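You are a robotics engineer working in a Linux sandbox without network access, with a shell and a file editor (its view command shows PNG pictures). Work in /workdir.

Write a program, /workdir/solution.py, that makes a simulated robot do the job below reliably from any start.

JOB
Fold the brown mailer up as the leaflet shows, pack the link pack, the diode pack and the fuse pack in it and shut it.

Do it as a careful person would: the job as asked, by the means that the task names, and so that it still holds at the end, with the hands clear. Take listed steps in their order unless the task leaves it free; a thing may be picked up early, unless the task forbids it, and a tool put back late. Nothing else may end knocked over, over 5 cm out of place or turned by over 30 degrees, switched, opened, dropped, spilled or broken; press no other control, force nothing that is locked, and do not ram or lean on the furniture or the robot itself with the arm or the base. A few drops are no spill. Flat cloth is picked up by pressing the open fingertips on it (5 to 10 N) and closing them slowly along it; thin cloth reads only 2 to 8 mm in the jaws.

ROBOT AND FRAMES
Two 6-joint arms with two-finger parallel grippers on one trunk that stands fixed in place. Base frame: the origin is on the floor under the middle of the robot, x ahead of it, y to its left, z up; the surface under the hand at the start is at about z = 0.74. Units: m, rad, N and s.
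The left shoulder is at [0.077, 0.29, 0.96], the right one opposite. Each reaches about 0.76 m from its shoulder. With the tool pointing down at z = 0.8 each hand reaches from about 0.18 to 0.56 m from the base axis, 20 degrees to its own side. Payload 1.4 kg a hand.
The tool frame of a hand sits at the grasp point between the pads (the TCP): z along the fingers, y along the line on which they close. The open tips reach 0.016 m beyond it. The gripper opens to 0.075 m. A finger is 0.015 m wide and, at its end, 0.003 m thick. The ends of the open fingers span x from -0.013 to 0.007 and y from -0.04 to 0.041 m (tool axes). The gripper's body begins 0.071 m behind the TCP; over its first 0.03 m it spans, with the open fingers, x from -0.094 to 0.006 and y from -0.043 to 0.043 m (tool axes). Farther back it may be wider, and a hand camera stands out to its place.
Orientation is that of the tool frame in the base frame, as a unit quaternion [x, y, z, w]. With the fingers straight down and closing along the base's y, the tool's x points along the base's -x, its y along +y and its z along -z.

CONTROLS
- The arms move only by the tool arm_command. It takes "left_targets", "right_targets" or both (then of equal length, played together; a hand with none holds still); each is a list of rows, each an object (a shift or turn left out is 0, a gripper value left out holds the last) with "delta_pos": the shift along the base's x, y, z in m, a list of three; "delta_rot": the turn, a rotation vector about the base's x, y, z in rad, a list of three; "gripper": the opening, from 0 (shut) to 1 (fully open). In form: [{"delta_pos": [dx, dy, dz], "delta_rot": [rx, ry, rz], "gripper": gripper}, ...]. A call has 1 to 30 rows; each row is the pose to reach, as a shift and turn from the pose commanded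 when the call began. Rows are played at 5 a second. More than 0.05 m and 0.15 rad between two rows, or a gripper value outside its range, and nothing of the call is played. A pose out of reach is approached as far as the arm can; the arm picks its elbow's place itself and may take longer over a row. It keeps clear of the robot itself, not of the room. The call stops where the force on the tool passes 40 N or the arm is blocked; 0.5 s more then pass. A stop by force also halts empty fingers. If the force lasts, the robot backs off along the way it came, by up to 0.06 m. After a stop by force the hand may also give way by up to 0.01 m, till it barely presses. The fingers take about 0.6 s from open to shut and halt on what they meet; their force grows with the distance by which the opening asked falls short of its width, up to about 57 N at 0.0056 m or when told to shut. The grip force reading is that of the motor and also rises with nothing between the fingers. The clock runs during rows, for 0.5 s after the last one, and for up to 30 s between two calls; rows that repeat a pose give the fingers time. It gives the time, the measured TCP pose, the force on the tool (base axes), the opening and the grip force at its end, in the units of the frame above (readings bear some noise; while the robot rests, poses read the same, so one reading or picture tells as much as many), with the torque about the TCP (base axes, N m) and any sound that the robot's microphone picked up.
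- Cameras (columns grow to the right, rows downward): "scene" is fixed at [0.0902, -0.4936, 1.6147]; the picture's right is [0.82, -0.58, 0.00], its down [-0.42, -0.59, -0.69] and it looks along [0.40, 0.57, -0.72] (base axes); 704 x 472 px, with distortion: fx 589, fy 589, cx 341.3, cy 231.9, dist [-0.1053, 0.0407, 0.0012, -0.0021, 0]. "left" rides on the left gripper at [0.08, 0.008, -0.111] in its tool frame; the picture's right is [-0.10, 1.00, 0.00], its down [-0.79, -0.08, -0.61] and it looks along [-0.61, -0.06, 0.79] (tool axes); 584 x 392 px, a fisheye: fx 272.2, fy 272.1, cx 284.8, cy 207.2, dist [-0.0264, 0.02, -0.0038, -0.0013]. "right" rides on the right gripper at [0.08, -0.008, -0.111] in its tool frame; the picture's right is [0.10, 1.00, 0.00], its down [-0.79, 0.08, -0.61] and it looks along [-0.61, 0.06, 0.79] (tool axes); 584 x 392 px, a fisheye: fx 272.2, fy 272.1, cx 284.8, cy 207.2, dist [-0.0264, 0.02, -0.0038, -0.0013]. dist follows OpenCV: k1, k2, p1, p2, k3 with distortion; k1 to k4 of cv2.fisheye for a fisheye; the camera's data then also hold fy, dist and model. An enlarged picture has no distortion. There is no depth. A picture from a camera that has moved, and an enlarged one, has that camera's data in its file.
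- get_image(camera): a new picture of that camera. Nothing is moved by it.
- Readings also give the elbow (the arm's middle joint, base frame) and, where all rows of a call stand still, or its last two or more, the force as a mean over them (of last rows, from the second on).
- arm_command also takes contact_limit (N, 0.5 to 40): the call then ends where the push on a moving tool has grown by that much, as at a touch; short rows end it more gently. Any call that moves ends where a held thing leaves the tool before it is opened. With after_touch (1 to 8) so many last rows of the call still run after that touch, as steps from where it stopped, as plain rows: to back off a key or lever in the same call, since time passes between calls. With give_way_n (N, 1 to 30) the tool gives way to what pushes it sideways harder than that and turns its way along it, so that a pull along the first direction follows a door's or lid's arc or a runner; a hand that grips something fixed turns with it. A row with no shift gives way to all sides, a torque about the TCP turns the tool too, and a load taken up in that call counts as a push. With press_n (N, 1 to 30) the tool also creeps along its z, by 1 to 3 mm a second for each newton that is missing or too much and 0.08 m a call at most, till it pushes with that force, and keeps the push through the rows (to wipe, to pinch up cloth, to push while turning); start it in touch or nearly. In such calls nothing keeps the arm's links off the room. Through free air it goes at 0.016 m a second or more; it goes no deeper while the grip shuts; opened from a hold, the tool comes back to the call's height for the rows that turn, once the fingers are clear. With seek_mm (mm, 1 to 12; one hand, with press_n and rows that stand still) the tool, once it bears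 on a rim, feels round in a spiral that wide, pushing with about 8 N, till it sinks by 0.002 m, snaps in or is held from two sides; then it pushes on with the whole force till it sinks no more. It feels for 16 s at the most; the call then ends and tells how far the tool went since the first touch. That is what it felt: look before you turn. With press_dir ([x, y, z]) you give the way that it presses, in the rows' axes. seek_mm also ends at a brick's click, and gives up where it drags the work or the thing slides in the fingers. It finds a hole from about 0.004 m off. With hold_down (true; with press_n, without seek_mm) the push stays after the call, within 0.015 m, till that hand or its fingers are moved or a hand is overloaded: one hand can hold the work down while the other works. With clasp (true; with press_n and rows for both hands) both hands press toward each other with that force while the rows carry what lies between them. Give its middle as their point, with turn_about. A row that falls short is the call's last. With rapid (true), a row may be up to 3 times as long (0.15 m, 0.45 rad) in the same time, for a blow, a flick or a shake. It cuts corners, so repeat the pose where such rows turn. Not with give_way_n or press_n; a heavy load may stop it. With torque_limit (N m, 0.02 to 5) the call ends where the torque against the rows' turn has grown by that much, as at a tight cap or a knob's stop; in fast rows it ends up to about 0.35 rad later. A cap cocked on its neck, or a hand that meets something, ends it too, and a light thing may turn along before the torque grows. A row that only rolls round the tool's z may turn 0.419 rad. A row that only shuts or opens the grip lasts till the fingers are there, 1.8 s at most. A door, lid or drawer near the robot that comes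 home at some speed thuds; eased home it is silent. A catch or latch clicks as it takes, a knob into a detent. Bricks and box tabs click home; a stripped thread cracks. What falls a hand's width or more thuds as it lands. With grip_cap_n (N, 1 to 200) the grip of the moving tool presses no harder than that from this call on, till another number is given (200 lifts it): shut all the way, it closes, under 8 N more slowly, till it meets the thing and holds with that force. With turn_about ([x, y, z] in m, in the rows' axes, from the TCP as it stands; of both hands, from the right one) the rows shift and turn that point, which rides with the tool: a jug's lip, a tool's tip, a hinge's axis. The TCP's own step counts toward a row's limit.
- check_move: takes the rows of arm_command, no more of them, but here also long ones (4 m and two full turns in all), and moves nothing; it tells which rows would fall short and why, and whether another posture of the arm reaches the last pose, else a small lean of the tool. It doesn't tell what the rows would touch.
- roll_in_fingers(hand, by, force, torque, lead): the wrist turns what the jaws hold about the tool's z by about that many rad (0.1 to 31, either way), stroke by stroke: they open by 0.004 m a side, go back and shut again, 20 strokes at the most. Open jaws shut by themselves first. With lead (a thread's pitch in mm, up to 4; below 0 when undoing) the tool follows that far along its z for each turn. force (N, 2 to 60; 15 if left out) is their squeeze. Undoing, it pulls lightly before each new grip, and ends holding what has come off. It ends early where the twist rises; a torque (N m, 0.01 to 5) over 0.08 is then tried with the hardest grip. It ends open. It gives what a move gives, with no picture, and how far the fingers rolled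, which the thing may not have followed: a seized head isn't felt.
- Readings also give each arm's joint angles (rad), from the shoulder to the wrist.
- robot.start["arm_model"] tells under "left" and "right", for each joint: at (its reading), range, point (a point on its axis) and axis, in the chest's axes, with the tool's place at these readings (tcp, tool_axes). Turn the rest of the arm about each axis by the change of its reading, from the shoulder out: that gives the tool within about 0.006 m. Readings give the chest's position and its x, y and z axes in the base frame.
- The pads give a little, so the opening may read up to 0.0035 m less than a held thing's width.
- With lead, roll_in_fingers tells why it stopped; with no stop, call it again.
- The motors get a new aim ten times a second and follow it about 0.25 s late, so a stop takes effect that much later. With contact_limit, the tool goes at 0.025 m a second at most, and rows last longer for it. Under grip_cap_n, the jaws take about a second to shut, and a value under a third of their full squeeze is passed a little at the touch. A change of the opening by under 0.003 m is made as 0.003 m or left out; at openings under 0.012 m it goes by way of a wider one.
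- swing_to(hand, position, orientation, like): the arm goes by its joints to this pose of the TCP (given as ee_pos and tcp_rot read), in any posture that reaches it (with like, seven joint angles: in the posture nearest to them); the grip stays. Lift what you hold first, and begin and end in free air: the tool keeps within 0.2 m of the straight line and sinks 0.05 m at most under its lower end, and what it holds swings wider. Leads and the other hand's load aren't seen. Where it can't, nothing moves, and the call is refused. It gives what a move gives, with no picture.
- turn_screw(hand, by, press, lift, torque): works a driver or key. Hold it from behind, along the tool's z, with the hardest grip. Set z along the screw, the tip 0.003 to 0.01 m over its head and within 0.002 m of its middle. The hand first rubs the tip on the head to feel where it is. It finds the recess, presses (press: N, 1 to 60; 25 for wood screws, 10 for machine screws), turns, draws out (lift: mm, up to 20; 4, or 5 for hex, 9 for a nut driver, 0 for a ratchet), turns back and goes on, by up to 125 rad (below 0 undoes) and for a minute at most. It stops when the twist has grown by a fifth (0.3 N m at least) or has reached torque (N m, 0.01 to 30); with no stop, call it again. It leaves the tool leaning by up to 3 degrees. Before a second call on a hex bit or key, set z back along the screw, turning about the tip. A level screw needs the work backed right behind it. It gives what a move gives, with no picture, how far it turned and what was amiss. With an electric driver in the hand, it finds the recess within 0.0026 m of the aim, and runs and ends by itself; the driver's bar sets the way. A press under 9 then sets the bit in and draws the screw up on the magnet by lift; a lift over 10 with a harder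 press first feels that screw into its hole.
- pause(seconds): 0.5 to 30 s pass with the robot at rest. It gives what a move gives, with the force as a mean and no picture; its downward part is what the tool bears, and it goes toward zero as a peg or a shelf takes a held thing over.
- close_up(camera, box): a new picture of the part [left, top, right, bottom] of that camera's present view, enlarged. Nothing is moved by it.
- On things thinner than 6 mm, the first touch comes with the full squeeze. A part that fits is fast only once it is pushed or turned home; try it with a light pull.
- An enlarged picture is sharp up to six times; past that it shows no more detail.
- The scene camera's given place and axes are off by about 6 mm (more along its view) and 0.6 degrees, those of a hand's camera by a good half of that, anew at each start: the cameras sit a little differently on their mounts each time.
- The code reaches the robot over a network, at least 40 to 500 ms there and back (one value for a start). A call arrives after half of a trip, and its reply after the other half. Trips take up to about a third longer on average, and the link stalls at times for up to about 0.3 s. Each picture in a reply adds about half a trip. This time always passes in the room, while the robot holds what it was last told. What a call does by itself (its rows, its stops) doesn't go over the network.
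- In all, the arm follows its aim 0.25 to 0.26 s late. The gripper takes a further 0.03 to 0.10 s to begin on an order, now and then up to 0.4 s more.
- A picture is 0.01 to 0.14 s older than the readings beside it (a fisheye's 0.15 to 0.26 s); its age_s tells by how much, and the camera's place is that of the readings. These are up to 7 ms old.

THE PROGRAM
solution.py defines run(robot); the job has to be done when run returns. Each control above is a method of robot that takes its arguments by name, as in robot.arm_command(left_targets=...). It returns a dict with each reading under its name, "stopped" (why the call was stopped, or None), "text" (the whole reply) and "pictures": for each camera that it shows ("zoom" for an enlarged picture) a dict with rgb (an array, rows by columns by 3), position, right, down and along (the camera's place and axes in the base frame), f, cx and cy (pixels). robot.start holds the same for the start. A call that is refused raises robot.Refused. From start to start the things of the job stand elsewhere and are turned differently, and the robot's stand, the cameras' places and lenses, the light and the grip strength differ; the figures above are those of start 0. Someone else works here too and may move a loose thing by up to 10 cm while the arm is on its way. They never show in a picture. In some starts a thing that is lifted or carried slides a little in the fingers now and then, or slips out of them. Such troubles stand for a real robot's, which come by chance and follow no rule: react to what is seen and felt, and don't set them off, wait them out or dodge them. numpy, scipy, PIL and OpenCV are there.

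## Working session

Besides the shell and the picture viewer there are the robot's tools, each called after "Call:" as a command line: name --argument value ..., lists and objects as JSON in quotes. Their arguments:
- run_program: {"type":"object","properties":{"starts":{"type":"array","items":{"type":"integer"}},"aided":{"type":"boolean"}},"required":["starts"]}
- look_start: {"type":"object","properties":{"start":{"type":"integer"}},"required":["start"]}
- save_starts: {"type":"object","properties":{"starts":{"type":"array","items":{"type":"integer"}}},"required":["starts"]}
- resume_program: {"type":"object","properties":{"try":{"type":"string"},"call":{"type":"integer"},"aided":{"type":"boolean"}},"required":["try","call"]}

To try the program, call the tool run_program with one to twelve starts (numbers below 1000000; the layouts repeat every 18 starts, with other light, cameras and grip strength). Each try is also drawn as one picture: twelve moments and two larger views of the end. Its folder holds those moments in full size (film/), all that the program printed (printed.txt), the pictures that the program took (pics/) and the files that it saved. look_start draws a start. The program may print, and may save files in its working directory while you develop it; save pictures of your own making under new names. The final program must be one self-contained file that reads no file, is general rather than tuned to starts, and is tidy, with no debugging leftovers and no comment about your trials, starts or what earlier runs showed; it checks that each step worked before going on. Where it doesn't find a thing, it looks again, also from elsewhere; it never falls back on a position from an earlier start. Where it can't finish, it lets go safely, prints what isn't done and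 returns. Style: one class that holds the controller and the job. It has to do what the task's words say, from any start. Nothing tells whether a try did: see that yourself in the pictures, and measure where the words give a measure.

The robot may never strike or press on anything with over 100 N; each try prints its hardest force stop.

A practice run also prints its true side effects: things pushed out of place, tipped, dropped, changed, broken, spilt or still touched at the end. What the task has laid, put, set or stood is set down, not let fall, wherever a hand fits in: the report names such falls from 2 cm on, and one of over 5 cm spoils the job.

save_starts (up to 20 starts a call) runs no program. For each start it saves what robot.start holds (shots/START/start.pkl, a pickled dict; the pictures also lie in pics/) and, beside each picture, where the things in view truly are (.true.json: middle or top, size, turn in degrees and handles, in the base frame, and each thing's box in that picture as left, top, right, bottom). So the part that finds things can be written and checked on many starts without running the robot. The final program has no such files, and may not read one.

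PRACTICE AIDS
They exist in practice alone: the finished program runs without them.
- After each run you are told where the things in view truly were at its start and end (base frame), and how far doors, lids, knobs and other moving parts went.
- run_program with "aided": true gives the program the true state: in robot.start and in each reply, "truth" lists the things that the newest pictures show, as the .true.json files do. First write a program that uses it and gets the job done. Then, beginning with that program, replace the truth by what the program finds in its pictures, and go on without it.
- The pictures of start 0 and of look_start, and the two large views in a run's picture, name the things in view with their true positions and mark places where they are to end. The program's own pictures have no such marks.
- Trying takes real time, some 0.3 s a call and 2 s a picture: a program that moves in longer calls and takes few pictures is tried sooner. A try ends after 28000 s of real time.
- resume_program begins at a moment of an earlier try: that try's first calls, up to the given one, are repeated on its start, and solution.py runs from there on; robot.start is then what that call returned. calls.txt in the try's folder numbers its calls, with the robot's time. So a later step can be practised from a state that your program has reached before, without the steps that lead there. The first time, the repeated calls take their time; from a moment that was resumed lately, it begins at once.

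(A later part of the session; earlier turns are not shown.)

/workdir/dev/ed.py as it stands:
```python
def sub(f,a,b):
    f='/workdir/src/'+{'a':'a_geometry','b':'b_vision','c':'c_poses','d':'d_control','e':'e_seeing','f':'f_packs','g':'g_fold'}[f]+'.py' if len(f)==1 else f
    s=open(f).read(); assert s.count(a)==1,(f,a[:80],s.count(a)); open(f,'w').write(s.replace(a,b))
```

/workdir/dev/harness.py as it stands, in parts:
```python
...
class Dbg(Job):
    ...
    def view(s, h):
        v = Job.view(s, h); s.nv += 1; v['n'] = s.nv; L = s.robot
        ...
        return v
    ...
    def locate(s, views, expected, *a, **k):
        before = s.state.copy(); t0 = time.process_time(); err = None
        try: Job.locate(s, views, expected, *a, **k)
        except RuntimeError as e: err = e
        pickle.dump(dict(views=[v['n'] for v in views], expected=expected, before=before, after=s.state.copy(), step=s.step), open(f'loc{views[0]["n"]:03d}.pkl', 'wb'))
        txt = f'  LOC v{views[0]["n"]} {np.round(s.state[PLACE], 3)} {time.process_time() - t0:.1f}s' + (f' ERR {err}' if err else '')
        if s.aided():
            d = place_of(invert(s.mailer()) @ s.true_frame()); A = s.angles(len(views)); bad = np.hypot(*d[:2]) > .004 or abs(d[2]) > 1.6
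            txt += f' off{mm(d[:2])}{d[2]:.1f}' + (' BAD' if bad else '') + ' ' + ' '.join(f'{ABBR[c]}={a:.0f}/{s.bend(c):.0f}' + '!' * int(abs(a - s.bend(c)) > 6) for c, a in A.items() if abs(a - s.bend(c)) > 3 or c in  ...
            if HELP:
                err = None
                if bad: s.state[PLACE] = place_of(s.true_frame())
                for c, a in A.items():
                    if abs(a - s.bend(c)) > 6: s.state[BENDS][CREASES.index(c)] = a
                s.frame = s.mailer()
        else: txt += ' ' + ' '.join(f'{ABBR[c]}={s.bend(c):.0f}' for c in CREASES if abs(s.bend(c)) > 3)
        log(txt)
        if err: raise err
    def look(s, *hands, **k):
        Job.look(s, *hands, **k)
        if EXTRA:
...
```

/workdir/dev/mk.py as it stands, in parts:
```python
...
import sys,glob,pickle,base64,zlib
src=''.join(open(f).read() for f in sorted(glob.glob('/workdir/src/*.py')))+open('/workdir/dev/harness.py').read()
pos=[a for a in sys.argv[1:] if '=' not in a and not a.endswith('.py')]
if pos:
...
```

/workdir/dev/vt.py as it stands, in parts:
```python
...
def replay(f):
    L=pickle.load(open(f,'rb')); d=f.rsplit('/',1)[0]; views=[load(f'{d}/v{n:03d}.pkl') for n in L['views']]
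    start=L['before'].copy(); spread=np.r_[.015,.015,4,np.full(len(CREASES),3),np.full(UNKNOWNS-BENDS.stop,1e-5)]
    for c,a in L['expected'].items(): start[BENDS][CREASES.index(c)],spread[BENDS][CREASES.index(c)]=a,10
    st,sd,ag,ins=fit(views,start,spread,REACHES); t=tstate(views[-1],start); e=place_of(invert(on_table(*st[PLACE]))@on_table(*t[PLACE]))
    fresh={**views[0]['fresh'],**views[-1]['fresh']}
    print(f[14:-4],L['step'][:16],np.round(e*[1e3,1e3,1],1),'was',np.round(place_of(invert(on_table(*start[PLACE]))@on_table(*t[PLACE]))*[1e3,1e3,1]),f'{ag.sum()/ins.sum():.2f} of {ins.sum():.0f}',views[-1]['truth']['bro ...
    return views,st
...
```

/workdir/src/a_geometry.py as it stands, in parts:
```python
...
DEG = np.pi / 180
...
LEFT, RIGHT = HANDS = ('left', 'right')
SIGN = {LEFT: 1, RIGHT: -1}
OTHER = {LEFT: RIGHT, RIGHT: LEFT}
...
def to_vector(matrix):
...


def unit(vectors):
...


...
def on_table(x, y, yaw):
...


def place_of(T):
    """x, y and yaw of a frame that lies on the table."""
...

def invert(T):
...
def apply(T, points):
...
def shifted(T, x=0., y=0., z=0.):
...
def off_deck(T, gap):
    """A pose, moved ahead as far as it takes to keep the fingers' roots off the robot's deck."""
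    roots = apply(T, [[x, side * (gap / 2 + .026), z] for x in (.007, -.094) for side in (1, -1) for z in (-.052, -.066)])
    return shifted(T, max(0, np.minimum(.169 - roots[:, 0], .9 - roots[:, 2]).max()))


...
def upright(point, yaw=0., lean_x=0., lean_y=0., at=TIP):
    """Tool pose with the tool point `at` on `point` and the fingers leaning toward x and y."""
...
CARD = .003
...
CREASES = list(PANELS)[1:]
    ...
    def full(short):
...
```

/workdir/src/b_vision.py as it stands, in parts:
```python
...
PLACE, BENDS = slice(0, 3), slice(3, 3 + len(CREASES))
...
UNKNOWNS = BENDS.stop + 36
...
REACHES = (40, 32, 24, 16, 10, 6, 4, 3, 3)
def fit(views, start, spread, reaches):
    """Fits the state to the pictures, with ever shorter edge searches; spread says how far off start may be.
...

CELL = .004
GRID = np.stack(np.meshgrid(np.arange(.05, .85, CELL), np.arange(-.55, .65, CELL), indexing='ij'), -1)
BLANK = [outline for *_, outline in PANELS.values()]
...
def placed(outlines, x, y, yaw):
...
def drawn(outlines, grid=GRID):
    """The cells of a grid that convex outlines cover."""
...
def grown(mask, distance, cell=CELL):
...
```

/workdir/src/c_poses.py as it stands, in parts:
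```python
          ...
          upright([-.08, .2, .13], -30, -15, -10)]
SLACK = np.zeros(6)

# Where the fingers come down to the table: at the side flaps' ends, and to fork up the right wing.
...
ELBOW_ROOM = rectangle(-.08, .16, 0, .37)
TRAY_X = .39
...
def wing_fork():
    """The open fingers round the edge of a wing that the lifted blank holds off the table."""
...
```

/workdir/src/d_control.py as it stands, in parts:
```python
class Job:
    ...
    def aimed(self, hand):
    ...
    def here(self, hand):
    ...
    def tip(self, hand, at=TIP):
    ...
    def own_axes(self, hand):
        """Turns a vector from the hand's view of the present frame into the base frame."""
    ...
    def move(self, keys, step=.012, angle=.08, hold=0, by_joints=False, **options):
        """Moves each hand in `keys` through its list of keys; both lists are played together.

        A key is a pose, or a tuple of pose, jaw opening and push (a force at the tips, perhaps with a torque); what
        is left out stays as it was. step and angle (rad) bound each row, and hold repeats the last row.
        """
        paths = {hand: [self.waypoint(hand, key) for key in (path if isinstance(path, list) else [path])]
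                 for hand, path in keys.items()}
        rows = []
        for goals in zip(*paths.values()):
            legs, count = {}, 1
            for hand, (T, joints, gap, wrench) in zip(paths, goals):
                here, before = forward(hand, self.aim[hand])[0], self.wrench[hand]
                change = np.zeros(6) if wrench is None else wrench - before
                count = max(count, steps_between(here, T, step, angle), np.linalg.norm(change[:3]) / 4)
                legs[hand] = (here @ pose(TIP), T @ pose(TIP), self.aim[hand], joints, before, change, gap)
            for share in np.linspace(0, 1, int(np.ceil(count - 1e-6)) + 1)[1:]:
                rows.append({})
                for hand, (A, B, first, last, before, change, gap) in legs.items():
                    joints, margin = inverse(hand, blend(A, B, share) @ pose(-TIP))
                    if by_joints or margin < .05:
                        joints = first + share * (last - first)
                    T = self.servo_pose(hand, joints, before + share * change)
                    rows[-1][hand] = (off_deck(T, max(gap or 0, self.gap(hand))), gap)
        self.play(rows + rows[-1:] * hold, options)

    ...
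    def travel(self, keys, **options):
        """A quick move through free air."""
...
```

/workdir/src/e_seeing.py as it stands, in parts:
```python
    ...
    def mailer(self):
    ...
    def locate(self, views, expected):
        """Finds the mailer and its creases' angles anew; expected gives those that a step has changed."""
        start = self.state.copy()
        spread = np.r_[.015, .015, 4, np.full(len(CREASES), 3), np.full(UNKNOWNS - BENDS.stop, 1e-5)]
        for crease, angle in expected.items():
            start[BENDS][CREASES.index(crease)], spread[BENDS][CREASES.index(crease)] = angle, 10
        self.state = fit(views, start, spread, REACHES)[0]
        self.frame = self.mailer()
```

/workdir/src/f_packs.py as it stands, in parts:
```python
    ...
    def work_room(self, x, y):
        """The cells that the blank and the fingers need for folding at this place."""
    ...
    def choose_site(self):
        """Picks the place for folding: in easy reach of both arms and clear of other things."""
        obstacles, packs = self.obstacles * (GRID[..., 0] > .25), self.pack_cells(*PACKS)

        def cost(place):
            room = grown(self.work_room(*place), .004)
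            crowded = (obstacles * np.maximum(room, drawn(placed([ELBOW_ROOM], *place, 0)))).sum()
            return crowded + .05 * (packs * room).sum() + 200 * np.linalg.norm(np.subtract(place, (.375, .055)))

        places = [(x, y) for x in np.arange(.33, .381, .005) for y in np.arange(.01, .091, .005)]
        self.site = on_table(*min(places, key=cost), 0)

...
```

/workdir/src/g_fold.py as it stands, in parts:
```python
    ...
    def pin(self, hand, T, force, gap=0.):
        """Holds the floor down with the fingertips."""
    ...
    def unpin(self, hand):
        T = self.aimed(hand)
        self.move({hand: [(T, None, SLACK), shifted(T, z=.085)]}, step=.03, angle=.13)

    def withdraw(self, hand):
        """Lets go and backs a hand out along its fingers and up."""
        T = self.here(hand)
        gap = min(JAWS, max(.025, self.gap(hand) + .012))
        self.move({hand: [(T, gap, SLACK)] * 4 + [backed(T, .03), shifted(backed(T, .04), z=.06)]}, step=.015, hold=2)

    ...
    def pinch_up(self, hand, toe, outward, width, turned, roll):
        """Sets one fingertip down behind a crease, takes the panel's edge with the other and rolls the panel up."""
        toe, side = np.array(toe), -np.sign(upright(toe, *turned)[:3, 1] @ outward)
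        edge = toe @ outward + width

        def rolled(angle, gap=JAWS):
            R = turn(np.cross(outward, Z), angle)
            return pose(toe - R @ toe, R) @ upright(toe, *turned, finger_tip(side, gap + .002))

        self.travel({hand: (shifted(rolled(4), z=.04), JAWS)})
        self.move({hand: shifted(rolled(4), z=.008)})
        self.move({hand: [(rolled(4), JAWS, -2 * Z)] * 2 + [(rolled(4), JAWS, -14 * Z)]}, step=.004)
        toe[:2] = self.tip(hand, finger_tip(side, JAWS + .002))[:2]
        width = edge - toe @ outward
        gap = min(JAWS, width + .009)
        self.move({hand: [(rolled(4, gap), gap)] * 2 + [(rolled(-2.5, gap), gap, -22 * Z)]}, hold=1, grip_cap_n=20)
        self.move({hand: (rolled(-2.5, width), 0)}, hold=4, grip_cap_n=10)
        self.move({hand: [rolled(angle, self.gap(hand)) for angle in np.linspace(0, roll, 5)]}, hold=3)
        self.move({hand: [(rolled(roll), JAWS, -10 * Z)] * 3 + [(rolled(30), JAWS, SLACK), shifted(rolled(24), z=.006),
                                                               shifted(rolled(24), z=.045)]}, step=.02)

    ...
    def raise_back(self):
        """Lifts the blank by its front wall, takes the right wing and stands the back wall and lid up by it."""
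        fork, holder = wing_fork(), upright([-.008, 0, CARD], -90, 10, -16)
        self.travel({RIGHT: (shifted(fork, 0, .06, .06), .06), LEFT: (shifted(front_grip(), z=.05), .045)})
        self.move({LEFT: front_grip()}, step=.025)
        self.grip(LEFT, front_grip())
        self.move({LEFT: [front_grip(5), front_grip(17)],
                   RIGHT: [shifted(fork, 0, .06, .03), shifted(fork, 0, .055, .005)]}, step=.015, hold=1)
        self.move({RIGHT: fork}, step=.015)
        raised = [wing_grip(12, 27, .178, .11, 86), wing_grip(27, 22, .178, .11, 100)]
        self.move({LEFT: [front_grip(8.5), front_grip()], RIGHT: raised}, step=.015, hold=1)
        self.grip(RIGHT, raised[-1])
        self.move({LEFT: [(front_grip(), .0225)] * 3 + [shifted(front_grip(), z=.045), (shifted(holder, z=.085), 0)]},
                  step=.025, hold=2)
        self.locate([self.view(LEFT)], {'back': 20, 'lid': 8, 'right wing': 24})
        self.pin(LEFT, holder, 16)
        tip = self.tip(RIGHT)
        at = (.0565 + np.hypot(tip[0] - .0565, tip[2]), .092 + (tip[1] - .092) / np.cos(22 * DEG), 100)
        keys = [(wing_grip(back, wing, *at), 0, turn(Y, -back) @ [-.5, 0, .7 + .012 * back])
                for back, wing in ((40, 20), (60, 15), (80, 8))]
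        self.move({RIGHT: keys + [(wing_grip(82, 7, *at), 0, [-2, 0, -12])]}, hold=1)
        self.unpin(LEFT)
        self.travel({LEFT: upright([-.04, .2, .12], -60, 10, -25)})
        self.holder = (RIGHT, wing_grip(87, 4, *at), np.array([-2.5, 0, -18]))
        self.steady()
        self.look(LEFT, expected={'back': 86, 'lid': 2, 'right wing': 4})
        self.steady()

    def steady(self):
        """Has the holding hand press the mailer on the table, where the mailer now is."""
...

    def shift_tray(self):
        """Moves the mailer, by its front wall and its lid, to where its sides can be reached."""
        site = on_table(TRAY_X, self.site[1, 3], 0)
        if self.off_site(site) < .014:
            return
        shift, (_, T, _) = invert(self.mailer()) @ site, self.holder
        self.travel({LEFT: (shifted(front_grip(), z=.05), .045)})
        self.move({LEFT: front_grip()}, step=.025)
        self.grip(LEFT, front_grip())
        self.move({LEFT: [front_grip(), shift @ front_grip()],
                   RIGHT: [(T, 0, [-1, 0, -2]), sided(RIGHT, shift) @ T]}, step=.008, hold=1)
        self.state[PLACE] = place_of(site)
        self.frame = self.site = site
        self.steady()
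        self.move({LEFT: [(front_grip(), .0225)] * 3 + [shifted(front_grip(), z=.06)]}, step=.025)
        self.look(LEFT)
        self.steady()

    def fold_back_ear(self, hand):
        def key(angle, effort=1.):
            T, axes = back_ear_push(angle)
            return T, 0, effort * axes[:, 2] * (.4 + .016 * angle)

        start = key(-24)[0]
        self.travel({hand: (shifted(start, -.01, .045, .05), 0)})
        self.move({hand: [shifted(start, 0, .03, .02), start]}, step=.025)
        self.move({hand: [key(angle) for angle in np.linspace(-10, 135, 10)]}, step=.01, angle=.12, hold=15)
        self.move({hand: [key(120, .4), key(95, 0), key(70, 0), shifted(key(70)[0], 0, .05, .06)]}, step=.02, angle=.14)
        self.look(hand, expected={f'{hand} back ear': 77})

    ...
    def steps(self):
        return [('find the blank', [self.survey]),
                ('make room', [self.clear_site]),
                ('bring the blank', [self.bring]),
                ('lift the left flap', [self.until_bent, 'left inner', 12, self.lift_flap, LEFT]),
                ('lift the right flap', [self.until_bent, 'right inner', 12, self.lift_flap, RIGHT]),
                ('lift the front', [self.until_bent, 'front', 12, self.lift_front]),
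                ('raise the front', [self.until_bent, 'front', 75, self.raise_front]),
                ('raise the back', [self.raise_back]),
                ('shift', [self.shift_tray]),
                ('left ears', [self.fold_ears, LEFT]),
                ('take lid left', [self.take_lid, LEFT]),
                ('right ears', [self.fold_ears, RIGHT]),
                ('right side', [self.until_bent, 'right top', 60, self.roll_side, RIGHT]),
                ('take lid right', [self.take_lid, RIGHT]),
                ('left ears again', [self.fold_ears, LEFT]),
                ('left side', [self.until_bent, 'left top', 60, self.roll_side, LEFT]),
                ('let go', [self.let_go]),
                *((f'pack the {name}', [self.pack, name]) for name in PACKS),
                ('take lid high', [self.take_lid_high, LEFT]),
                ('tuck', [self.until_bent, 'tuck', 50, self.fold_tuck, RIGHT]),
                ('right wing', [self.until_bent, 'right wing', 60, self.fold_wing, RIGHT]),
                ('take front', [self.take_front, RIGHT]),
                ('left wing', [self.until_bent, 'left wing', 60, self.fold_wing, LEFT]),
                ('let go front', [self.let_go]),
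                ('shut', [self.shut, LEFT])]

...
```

```bash
cd /workdir; cat > /tmp/e.py <<'E'
exec(open('/workdir/dev/ed.py').read())
# --- vision: multi-start
sub('b','''CELL = .004
''','''def refit(views, before, expected):
    """The state after a step that was to bend some creases to the expected angles, and the share of edges that agree.

    The fit starts from several outcomes of the step and, while the edges disagree, from ever more distant places.
    """
    spread = np.r_[.015, .015, 4, np.full(len(CREASES), 3), np.full(UNKNOWNS - BENDS.stop, 1e-5)]
    changed = [BENDS.start + CREASES.index(crease) for crease in expected]
    spread[changed], random, best = 10, np.random.default_rng(0), (-np.inf,)
    for attempt in range(60):
        start = (before if attempt < 4 or attempt % 2 else best[2]).copy()
        share = (1, .7, .35, 0)[attempt] if attempt < 4 else random.choice([1, 1, .5, 0], len(changed))
        start[changed] = before[changed] + share * (list(expected.values()) - before[changed])
        if attempt >= 4:
            start[PLACE] += random.normal(size=3) * [.001, .001, .2] * (attempt if attempt % 2 else 12)
            start[BENDS] += random.normal(size=len(CREASES)) * 8 * (attempt % 4 == 0) * (np.abs(start[BENDS]) > 3)
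        state, _, agree, in_sight = fit(views, start, spread, REACHES)
        score = 2 * agree.sum() - in_sight.sum() - min(attempt, 4) * 2
        best = max(best, (score, agree.sum() / max(in_sight.sum(), 60), state), key=lambda result: result[0])
        if best[1] > .9 and (attempt >= 3 or not expected):
            break
    return best[2], best[1]


CELL = .004
''')
s=open('/workdir/src/e_seeing.py').read(); a=s.index("        start = self.state.copy()\n        spread = np.r_[.015")
s=s[:a]+'''        state, self.agreement = refit(views, self.state, expected)
        if self.agreement < .6:
            raise RuntimeError('the mailer was not recognised')
        self.state = state
        self.frame = self.mailer()

'''
open('/workdir/src/e_seeing.py','w').write(s)
sub('dev/harness.py',"{time.process_time() - t0:.1f}s'","{time.process_time() - t0:.1f}s {s.agreement:.2f}'")
# --- ease-out
sub('d','''            for share in np.linspace(0, 1, int(np.ceil(count - 1e-6)) + 1)[1:]:
''','''            shares = np.linspace(0, 1, int(np.ceil(count - 1e-6)) + 1)[1:]
            if index == len(legs_goals) and step >= .02:
                shares = np.r_[shares[:-1], 1 - .25 * shares[0], 1]
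            for share in shares:
''')
sub('d','''        rows = []
        for goals in zip(*paths.values()):
''','''        rows, legs_goals = [], list(zip(*paths.values()))
        for index, goals in enumerate(legs_goals, 1):
''')
s=open('/workdir/src/d_control.py').read().replace('legs_goals','stations'); open('/workdir/src/d_control.py','w').write(s)
sub('a','.169 - roots','.1665 - roots')
# --- site
sub('f','''            room = grown(self.work_room(*place), .004)
            crowded = (obstacles * np.maximum(room, drawn(placed([ELBOW_ROOM], *place, 0)))).sum()
''','''            room = self.work_room(*place)
            crowded = (obstacles * np.maximum(room, drawn(placed([ELBOW_ROOM], *place, 0)))).sum()
''')
sub('f','np.arange(.33, .381, .005)','np.arange(.34, .381, .004)')
# --- pinch
sub('g','''(rolled(-2.5, gap), gap, -22 * Z)]}, hold=1, grip_cap_n=20)
        self.move({hand: (rolled(-2.5, width), 0)}, hold=4, grip_cap_n=10)
''','''(rolled(-2.5, gap), gap, -22 * Z)]}, hold=1, grip_cap_n=60)
        short = to_vector(self.here(hand)[:3, :3] @ self.aimed(hand)[:3, :3].T) @ np.cross(outward, Z) / DEG
        self.move({hand: (rolled(-2.5 - np.clip(short, 0, 2), width), 0)}, hold=4, grip_cap_n=10)
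''')
sub('g','''        T = self.aimed(hand)
        self.move({hand: [(T, None, SLACK), shifted(T, z=.085)]}''','''        T = self.here(hand)
        self.move({hand: [(T, None, SLACK), shifted(T, z=.088)]}''')
# --- raise back / shift
sub('g',"fork, holder = wing_fork(), upright([-.008, 0, CARD], -90, 10, -16)","fork = wing_fork()")
sub('g','''(shifted(holder, z=.085), 0)]},
                  step=.025, hold=2)
        self.locate([self.view(LEFT)], {'back': 20, 'lid': 8, 'right wing': 24})
        self.pin(LEFT, holder, 16)
''','''(shifted(FLOOR_PIN, z=.085), 0)]},
                  step=.025)
        self.pin(LEFT, FLOOR_PIN, 16)
''')
sub('c',"SLACK = np.zeros(6)\n","FLOOR_PIN = upright([-.008, 0, CARD], -90, 10, -16)\nSLACK = np.zeros(6)\n")
s=open('/workdir/src/g_fold.py').read(); a=s.index("    def shift_tray"); b=s.index("    def fold_back_ear")
s=s[:a]+'''    def shift_tray(self):
        """Draws the mailer by its floor to where its sides can be reached; the hand on the lid goes along."""
        self.site = on_table(TRAY_X, self.site[1, 3], 0)
        holder, held, _ = self.holder
        hand = OTHER[holder]
        for _ in range(3):
            shift = apply(invert(self.mailer()), self.site[:3, 3])
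            if np.linalg.norm(shift * [1, .6, 0]) < .016:
                return
            way = shift * [1, SIGN[hand], 0]
            self.travel({hand: (shifted(FLOOR_PIN, z=.1), 0)})
            self.pin(hand, FLOOR_PIN, 13)
            start = self.tip(hand)
            self.move({hand: [FLOOR_PIN, (FLOOR_PIN, 0, 7 * unit(way) - 13 * Z), shifted(FLOOR_PIN, *way)],
                       holder: [(held, 0, [-1, 0, -2]), held, shifted(held, *way * [1, -1, 0])]}, step=.006)
            self.move({hand: shifted(self.aimed(hand), *np.clip(start + way - self.tip(hand), -.015, .015)[:2])}, step=.006)
            self.state[PLACE][:2] += (self.own_axes(hand) @ (self.tip(hand) - start))[:2]
            self.frame = self.mailer()
            self.steady()
            self.unpin(hand)
            self.look(hand)
            self.steady()

'''+s[b:]
a=s.index("                ('shift', [self.shift_tray]),"); b=s.index("                ('left side', ")
s=s[:a]+'''                ('take lid left', [self.take_lid, LEFT]),
                ('shift', [self.shift_tray]),
                ('right ears', [self.fold_ears, RIGHT]),
                ('right side', [self.until_bent, 'right top', 60, self.roll_side, RIGHT]),
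                ('take lid right', [self.take_lid, RIGHT]),
                ('shift again', [self.shift_tray]),
                ('left ears', [self.fold_ears, LEFT]),
'''+s[b:]
open('/workdir/src/g_fold.py','w').write(s)
sub('dev/vt.py','''st,sd,ag,ins=fit(views,start,spread,REACHES); t''','''t0=time.time(); st,ag=refit(views,L['before'],L['expected']); t0=time.time()-t0; t''')
sub('dev/vt.py',"{ag.sum()/ins.sum():.2f} of {ins.sum():.0f}","{ag:.2f} {t0:.1f}s")
E
python3 /tmp/e.py; python3 dev/vt.py 062_start12 062_start3 | grep -v "lift\|bring"; cat dev/dry3.py | head -60
```

```text
062_start12/loc026 raise the front [-0.6  0.6 -0.2] was [2. 2. 0.] 1.00 0.5s  lfe=-12/-9
062_start12/loc028 raise the back [-1.2  4.1 -0.6] was [-8.  4.  0.] 0.73 3.6s 8 front=87/76 back=7/30 lid=10/-2 lbe=0/-3 rfe=-12/-16 rbe=0/5
062_start12/loc029 raise the back [-0.6  1.7 -0.6] was [ 0. -0.  0.] 0.99 0.3s  
062_start12/loc030 shift [-0.6 -0.8 -0.3] was [-16.  -0.  -2.] 0.85 4.2s  lid=18/-3 lfe=-12/-23 li=22/27 rw=4/19
062_start12/loc031 left ears [-11.7 -14.8  -2.6] was [-86. -17.   3.] 0.48 3.7s 7 back=39/62 lid=43/13 li=22/0 lw=-1/4 rbe=1/4 ro=1/4 ri=22/26 rw=12/15
062_start12/loc032 left ears [ 1.3 -0.6  0.6] was [-17.   4.  -2.] 0.80 3.5s 14 back=36/23 li=22/31 ro=1/6 rt=1/5
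062_start3/loc024 raise the front [ 0.6  0.6 -0.2] was [2. 1. 0.] 1.00 0.4s  
062_start3/loc026 raise the back [-6.5  3.3 -0. ] was [-2.  4.  1.] 0.84 3.2s 8 front=87/71 back=8/22 tuck=0/-5 lfe=-13/-18 rfe=-13/13 rbe=0/12 rw=22/26
062_start3/loc027 raise the back [ 1.8  0.9 -0.1] was [ 1. -0. -0.] 1.00 0.3s  lfe=-13/-10 rfe=-13/-9
062_start3/loc028 shift [ 0.7 -0.   0. ] was [-9.  0. -1.] 0.95 0.1s 1 back=73/77 lid=13/7 rw=5/2
062_start3/loc029 left ears [3.  4.1 0.1] was [-32. -27.  19.] 0.72 3.5s 2 back=79/76 lid=8/13 li=20/-2 lw=-1/6 rfe=-13/-16 ro=2/-3 ri=20/17 rw=25/11
062_start3/loc030 left ears [ 4.1 12.4 -0.5] was [-25. -22.  14.] 0.79 3.3s 2 back=74/63 lid=15/29 lbe=27/12 lw=-1/13 rfe=-13/-36 ro=2/-1 rw=39/50
"""dry3.py LAYOUT [x y [trayx]] : dry run of src/*.py with stubbed vision"""
import glob,pickle
exec(open('/workdir/dev/dry2.py').read().split("\nif __name__")[0])
ns={}; exec(''.join(open(f).read() for f in sorted(glob.glob('/workdir/src/*.py'))),ns); N=type('N',(),{k:staticmethod(v) if callable(v) and not isinstance(v,type) else v for k,v in ns.items() if not k.startswith('__')})
class Dry(N.Job):
    def __init__(s,f,place=None): s.f=f; s.aims=[]; s.opening={h:1 for h in HANDS}; s.fixed=place; s.rec=[]; s.fakegap=None; N.Job.__init__(s,f)
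    def servo_pose(s,h,q,w): s.aims.append((h,q)); s.rec.append((s.f.step,h,q,w)); return N.Job.servo_pose(s,h,q,w)
    def play(s,rows,options):
        A=[]; it=iter(s.aims)
        for row in rows:
            for h,(T,g) in row.items():
                if g is not None: s.opening[h]=min(1,g/.075)
                a=next(it,None)
                if a: A.append((*a,s.opening[h]))
        s.aims=[]; fr=s.frame; s.frame=s.mailer(); quick=len(A)>0 and getattr(s,'intravel',False)
        s.f.look(s,A[::2]+A[1::2][-1:] if len(rows[0])==1 else A,{c:s.bend(c) for c in N.CREASES} if quick else None); s.frame=fr
        N.Job.play(s,rows,options); s.reading['text']='click'
    def travel(s,*a,**k): s.intravel=True; N.Job.travel(s,*a,**k); s.intravel=False
    def gap(s,h): return s.fakegap or (.064 if s.f.step.startswith('lift') else .002)
    def view(s,h): return None
    def locate(s,views,expected):
        for c,a in expected.items(): s.state[N.BENDS][N.CREASES.index(c)]=a[0] if isinstance(a,tuple) else a
        s.frame=s.mailer()
    def survey(s):
        T={t['name']:t for t in s.f.truth}; m=T['brown mailer']; s.state[N.PLACE]=[*m['centre'][:2],m['yaw']+90]
        for x,y,z,*t in N.SURVEY: N.Job.travel(s,{h:(N.upright([x,y,z],*t),0) for h in HANDS})
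        s.true={n:[*T[n]['centre'][:2],T[n]['yaw'],N.PACKS[n][0]] for n in N.PACKS}; s.packs=dict(s.true); ns['find_pack']=lambda v,st,n,*a:s.true[n]
        G=N.GRID; y0=m['centre'][1]; s.obstacles=((G[...,0]<.2)|(G[...,1]>y0+.39)|((G[...,0]>max(.63,m['centre'][0]+.305))&(abs(G[...,1]-y0)<.2))|((G[...,1]<y0-.345)&(G[...,0]>.27)&(G[...,0]<.56)&(G[...,1]>y0-.36))|((G[...,1]<y0-.42)&(G[...,0]>.62))).astype(np.float32)
        s.walls=N.grown(cv2.erode(s.obstacles*(G[...,0]>.25),np.ones((11,11))),.06)
        if s.fixed:
            s.state[N.PLACE]=[*s.fixed[:2],0]; s.frame=s.site=s.mailer(); s.walls*=0
            for n,p in zip(N.PACKS,((.45,-.25),(.4,-.27),(.45,.33))): s.packs[n]=s.true[n]=[*p,0,N.PACKS[n][0]]
    def clear_site(s):
        if not s.fixed: N.Job.clear_site(s); print('  site',s.site[:2,3].round(3))
    def slide(s,name,hand,press,shift):
        print('  slide',name,np.round(s.true[name][:3],2),np.round(shift,3),hand,'lean',round(np.degrees(np.arccos(-press[2,2])))); N.Job.slide(s,name,hand,press,shift)
        s.packs[name]=s.true[name]=[s.true[name][0]+shift[0],s.true[name][1]+shift[1],*s.true[name][2:]]
    def carry(s,hand,name,T):
        s.fakegap=s.packs[name][3][1]; N.Job.carry(s,hand,name,T); s.fakegap=None; s.packs[name]=s.true[name]=[*ap(s.mailer(),[.007,N.SLOTS[name],0])[:2],0,N.PACKS[name][0]]
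    def withdraw(s,h): raise
def dry(n,place=None,quiet=False,only=None):
    f=Fake2(n,quiet); j=Dry(f,place)
    if place and len(place)>2: ns['TRAY_X']=place[2]
    for name,(step,*a) in j.steps():
        f.step=name
        if only and not only(name,j): continue
        try: step(*a)
        except (RuntimeError,TypeError) as e: f.say('ERROR '+str(e),0)
    return f,j
if __name__=='__main__':
    f,j=dry(int(sys.argv[1]),[float(a) for a in sys.argv[2:]]); print('t',round(f.t),'calls',f.calls); pickle.dump(j.rec,open('/tmp/rec.pkl','wb'))
```

```bash
cd /workdir; cat > /tmp/e.py <<'E'
exec(open('/workdir/dev/ed.py').read())
sub('b',"np.full(len(CREASES), 3), np.full(UNKNOWNS - BENDS.stop, 1e-5)]","[8 if crease in ('back', 'lid') else 3 for crease in CREASES],\n                   np.full(UNKNOWNS - BENDS.stop, 1e-5)]")
sub('b',"start[BENDS] += random.normal(size=len(CREASES)) * 8 * (attempt % 4 == 0) * (np.abs(start[BENDS]) > 3)","start[BENDS] += random.normal(size=len(CREASES)) * 1.5 * spread[BENDS] * (attempt % 4 == 0)")
E
python3 /tmp/e.py; python3 dev/vt.py 062_start12 062_start3 | grep -v "lift\|bring"; python3 dev/dry3.py 3 | tail -30;  python3 dev/dry3.py 5 | tail -30
```

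```text
062_start12/loc026 raise the front [-0.6  0.6 -0.2] was [2. 2. 0.] 1.00 0.5s  lfe=-12/-9
062_start12/loc028 raise the back [-0.5 -2.9 -0.7] was [-8.  4.  0.] 0.78 3.6s 8 front=87/77 back=7/27 lid=10/0 lo=0/-5 rbe=0/11 rw=22/27
062_start12/loc029 raise the back [-0.6  1.7 -0.6] was [ 0. -0.  0.] 0.99 0.3s  
062_start12/loc030 shift [ 0.2  1.9 -0.5] was [-16.  -0.  -2.] 0.94 0.3s  lid=18/13 tuck=0/6 rbe=0/-6 rw=4/12
062_start12/loc031 left ears [-1.1  3.3 -0.2] was [-86. -17.   3.] 0.90 3.5s 7 back=39/33 tuck=0/4 lt=-0/-9 li=22/30 lw=-1/-10 rbe=1/-3 rt=1/11
062_start12/loc032 left ears [ 1.3 -0.8  0.6] was [-17.   4.  -2.] 0.80 3.5s 14 back=36/24 lt=-0/-3 li=22/32 ro=1/6 rt=1/5 rw=11/7
062_start3/loc024 raise the front [ 0.6  0.7 -0.2] was [2. 1. 0.] 0.99 0.5s  
062_start3/loc026 raise the back [-6.2  4.4 -0.1] was [-2.  4.  1.] 0.82 3.1s 8 front=87/71 back=8/23 lid=10/5 rfe=-13/4 rbe=0/9 rw=22/28
062_start3/loc027 raise the back [ 1.8  0.9 -0.1] was [ 1. -0. -0.] 1.00 0.3s  lfe=-13/-10 rfe=-13/-9
062_start3/loc028 shift [1.3 0.3 0.1] was [-9.  0. -1.] 1.00 0.1s 1 rfe=-13/-10
062_start3/loc029 left ears [2.  9.4 0.3] was [-32. -27.  19.] 0.79 3.7s 2 lw=-1/-6 rfe=-13/-8 rbe=0/-5 ro=2/-5 rw=25/5
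062_start3/loc030 left ears [1.8 1.9 0.8] was [-25. -22.  14.] 0.90 2.6s 2 tuck=0/5 lbe=27/-2 rbe=0/-8 ro=2/-2
  slide fuse pack [  0.44   0.3  -44.  ] [ 0.04  -0.016] left lean 10
  site [0.352 0.05 ]
  !! raise the front call 49 table left -1.72 row 3/7
  !! shift call 75 gap 23.9 
  !! shift call 86 gap 15.8 
  !! shift call 87 gap 18.4 
  !! shift call 87 near right tuck -5.25 row 2/7
  !! shift call 91 gap 21.4 
  !! shift again call 135 gap 18.7 
  !! shift again call 136 gap 28.9 
  !! shift again call 136 near left tuck -5.11 row 2/7
  !! shift again call 151 gap 16.5 
  !! shift again call 152 gap 24.6 
  !! shift again call 152 near left lid -0.419 row 1/7
  !! shift again call 152 near left tuck -5.44 row 0/7
  !! left side call 170 elbow left -0.0144 row 3/4
  !! left side call 171 elbow left -0.0754 row 2/3
  !! left side call 172 elbow left -0.0746 row 0/3
  !! left side call 173 elbow left -0.0714 row 0/5
  !! left side call 174 elbow left -0.0137 row 0/3
  !! left side call 177 deck left 1.27 
  !! left side call 178 deck left -19.4 
  !! left side call 179 deck left -6.42 
  slide link pack [  0.27  -0.22 149.  ] [0.056 0.   ] right lean 10
  !! left wing call 248 elbow left -0.0392 row 3/5
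  !! left wing call 249 elbow left -0.142 row 1/3
  !! left wing call 250 elbow left -0.106 row 0/7
  !! left wing call 250 wall -0.108 row 6/7
t 713 calls 264
  !! shift call 79 gap 24.9 
  !! shift call 87 gap 22.2 
  !! shift call 90 gap 16.9 
  !! shift call 91 gap 22.4 
  !! shift call 91 near right tuck -5.27 row 2/7
  !! shift call 95 gap 24.5 
  !! shift again call 139 gap 24.9 
  !! shift again call 140 near left tuck -5.48 row 2/7
  !! shift again call 145 gap 27 
  !! shift again call 155 gap 23 
  !! shift again call 156 gap 29.1 
  !! shift again call 156 near left lid -1.95 row 1/7
  !! shift again call 156 near left tuck -5.32 row 2/7
  !! left side call 174 elbow left -0.0428 row 3/4
  !! left side call 175 elbow left -0.126 row 2/3
  !! left side call 176 elbow left -0.129 row 1/3
  !! left side call 177 elbow left -0.129 row 1/5
  !! left side call 178 elbow left -0.0959 row 0/3
  !! left side call 179 elbow left -0.0508 row 0/1
  !! left side call 180 elbow left -0.0571 row 1/3
  !! left side call 181 deck left -2.52 
  !! left side call 181 elbow left -0.0577 row 1/3
  !! left side call 182 deck left -24.2 
  !! left side call 182 elbow left -0.0576 row 0/6
  !! left side call 183 deck left -10.5 
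  !! left wing call 246 elbow left -0.015 row 3/5
  !! left wing call 247 elbow left -0.155 row 1/3
  !! left wing call 248 elbow left -0.107 row 0/7
  !! left wing call 248 wall -10.5 row 6/7
t 712 calls 262
```

```bash
cd /workdir; cat > /tmp/e.py <<'E'
exec(open('/workdir/dev/ed.py').read())
sub('dev/dry3.py',"        s.frame=s.mailer()\n    def survey","        if s.f.step.startswith('shift'): s.state[N.PLACE]=N.place_of(s.site)\n        s.frame=s.mailer()\n    def survey")
s=open('/workdir/src/g_fold.py').read(); a=s.index("    def shift_tray"); b=s.index("    def fold_back_ear")
t=s[a:b].replace('FLOOR_PIN','pin').replace("        hand = OTHER[holder]\n","        hand, pin = OTHER[holder], upright([-.012, .05, CARD], -90, 10, -28)\n")
s=s[:a]+t+s[b:]
s=s.replace('FLOOR_PIN','pin').replace("fork = wing_fork()","fork, pin = wing_fork(), upright([-.008, 0, CARD], -90, 10, -16)")
open('/workdir/src/g_fold.py','w').write(s)
sub('c',"FLOOR_PIN = upright([-.008, 0, CARD], -90, 10, -16)\n","")
E
python3 /tmp/e.py;  python3 dev/dry3.py 3 | tail -30;  python3 dev/dry3.py 5 | tail -30; python3 dev/dry3.py 12 | tail
```

```text
  slide fuse pack [  0.44   0.3  -44.  ] [ 0.04  -0.016] left lean 10
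  site [0.352 0.05 ]
  !! raise the front call 49 table left -1.72 row 3/7
  slide link pack [  0.27  -0.22 149.  ] [0.056 0.   ] right lean 10
t 609 calls 224
  slide diode pack [ 0.58 -0.18 30.  ] [ 0.016 -0.024] right lean 20
  slide link pack [ 0.4 -0.2 27. ] [ 0.    -0.048] right lean 10
  site [0.348 0.09 ]
  !! left wing call 208 wall -2.44 row 6/7
t 608 calls 222
  slide link pack [ 0.34 -0.19  2.  ] [-0.048 -0.024] right lean 0
  slide diode pack [   0.53   -0.13 -128.  ] [-0.056 -0.064] right lean 10
  site [0.38 0.06]
  !! raise the front call 53 table left -6.78 row 3/7
  slide link pack [ 0.29 -0.22  2.  ] [0.064 0.   ] right lean 0
t 599 calls 220
```

```bash
cd /workdir; python3 dev/mk.py
```

```text
(no output)
```

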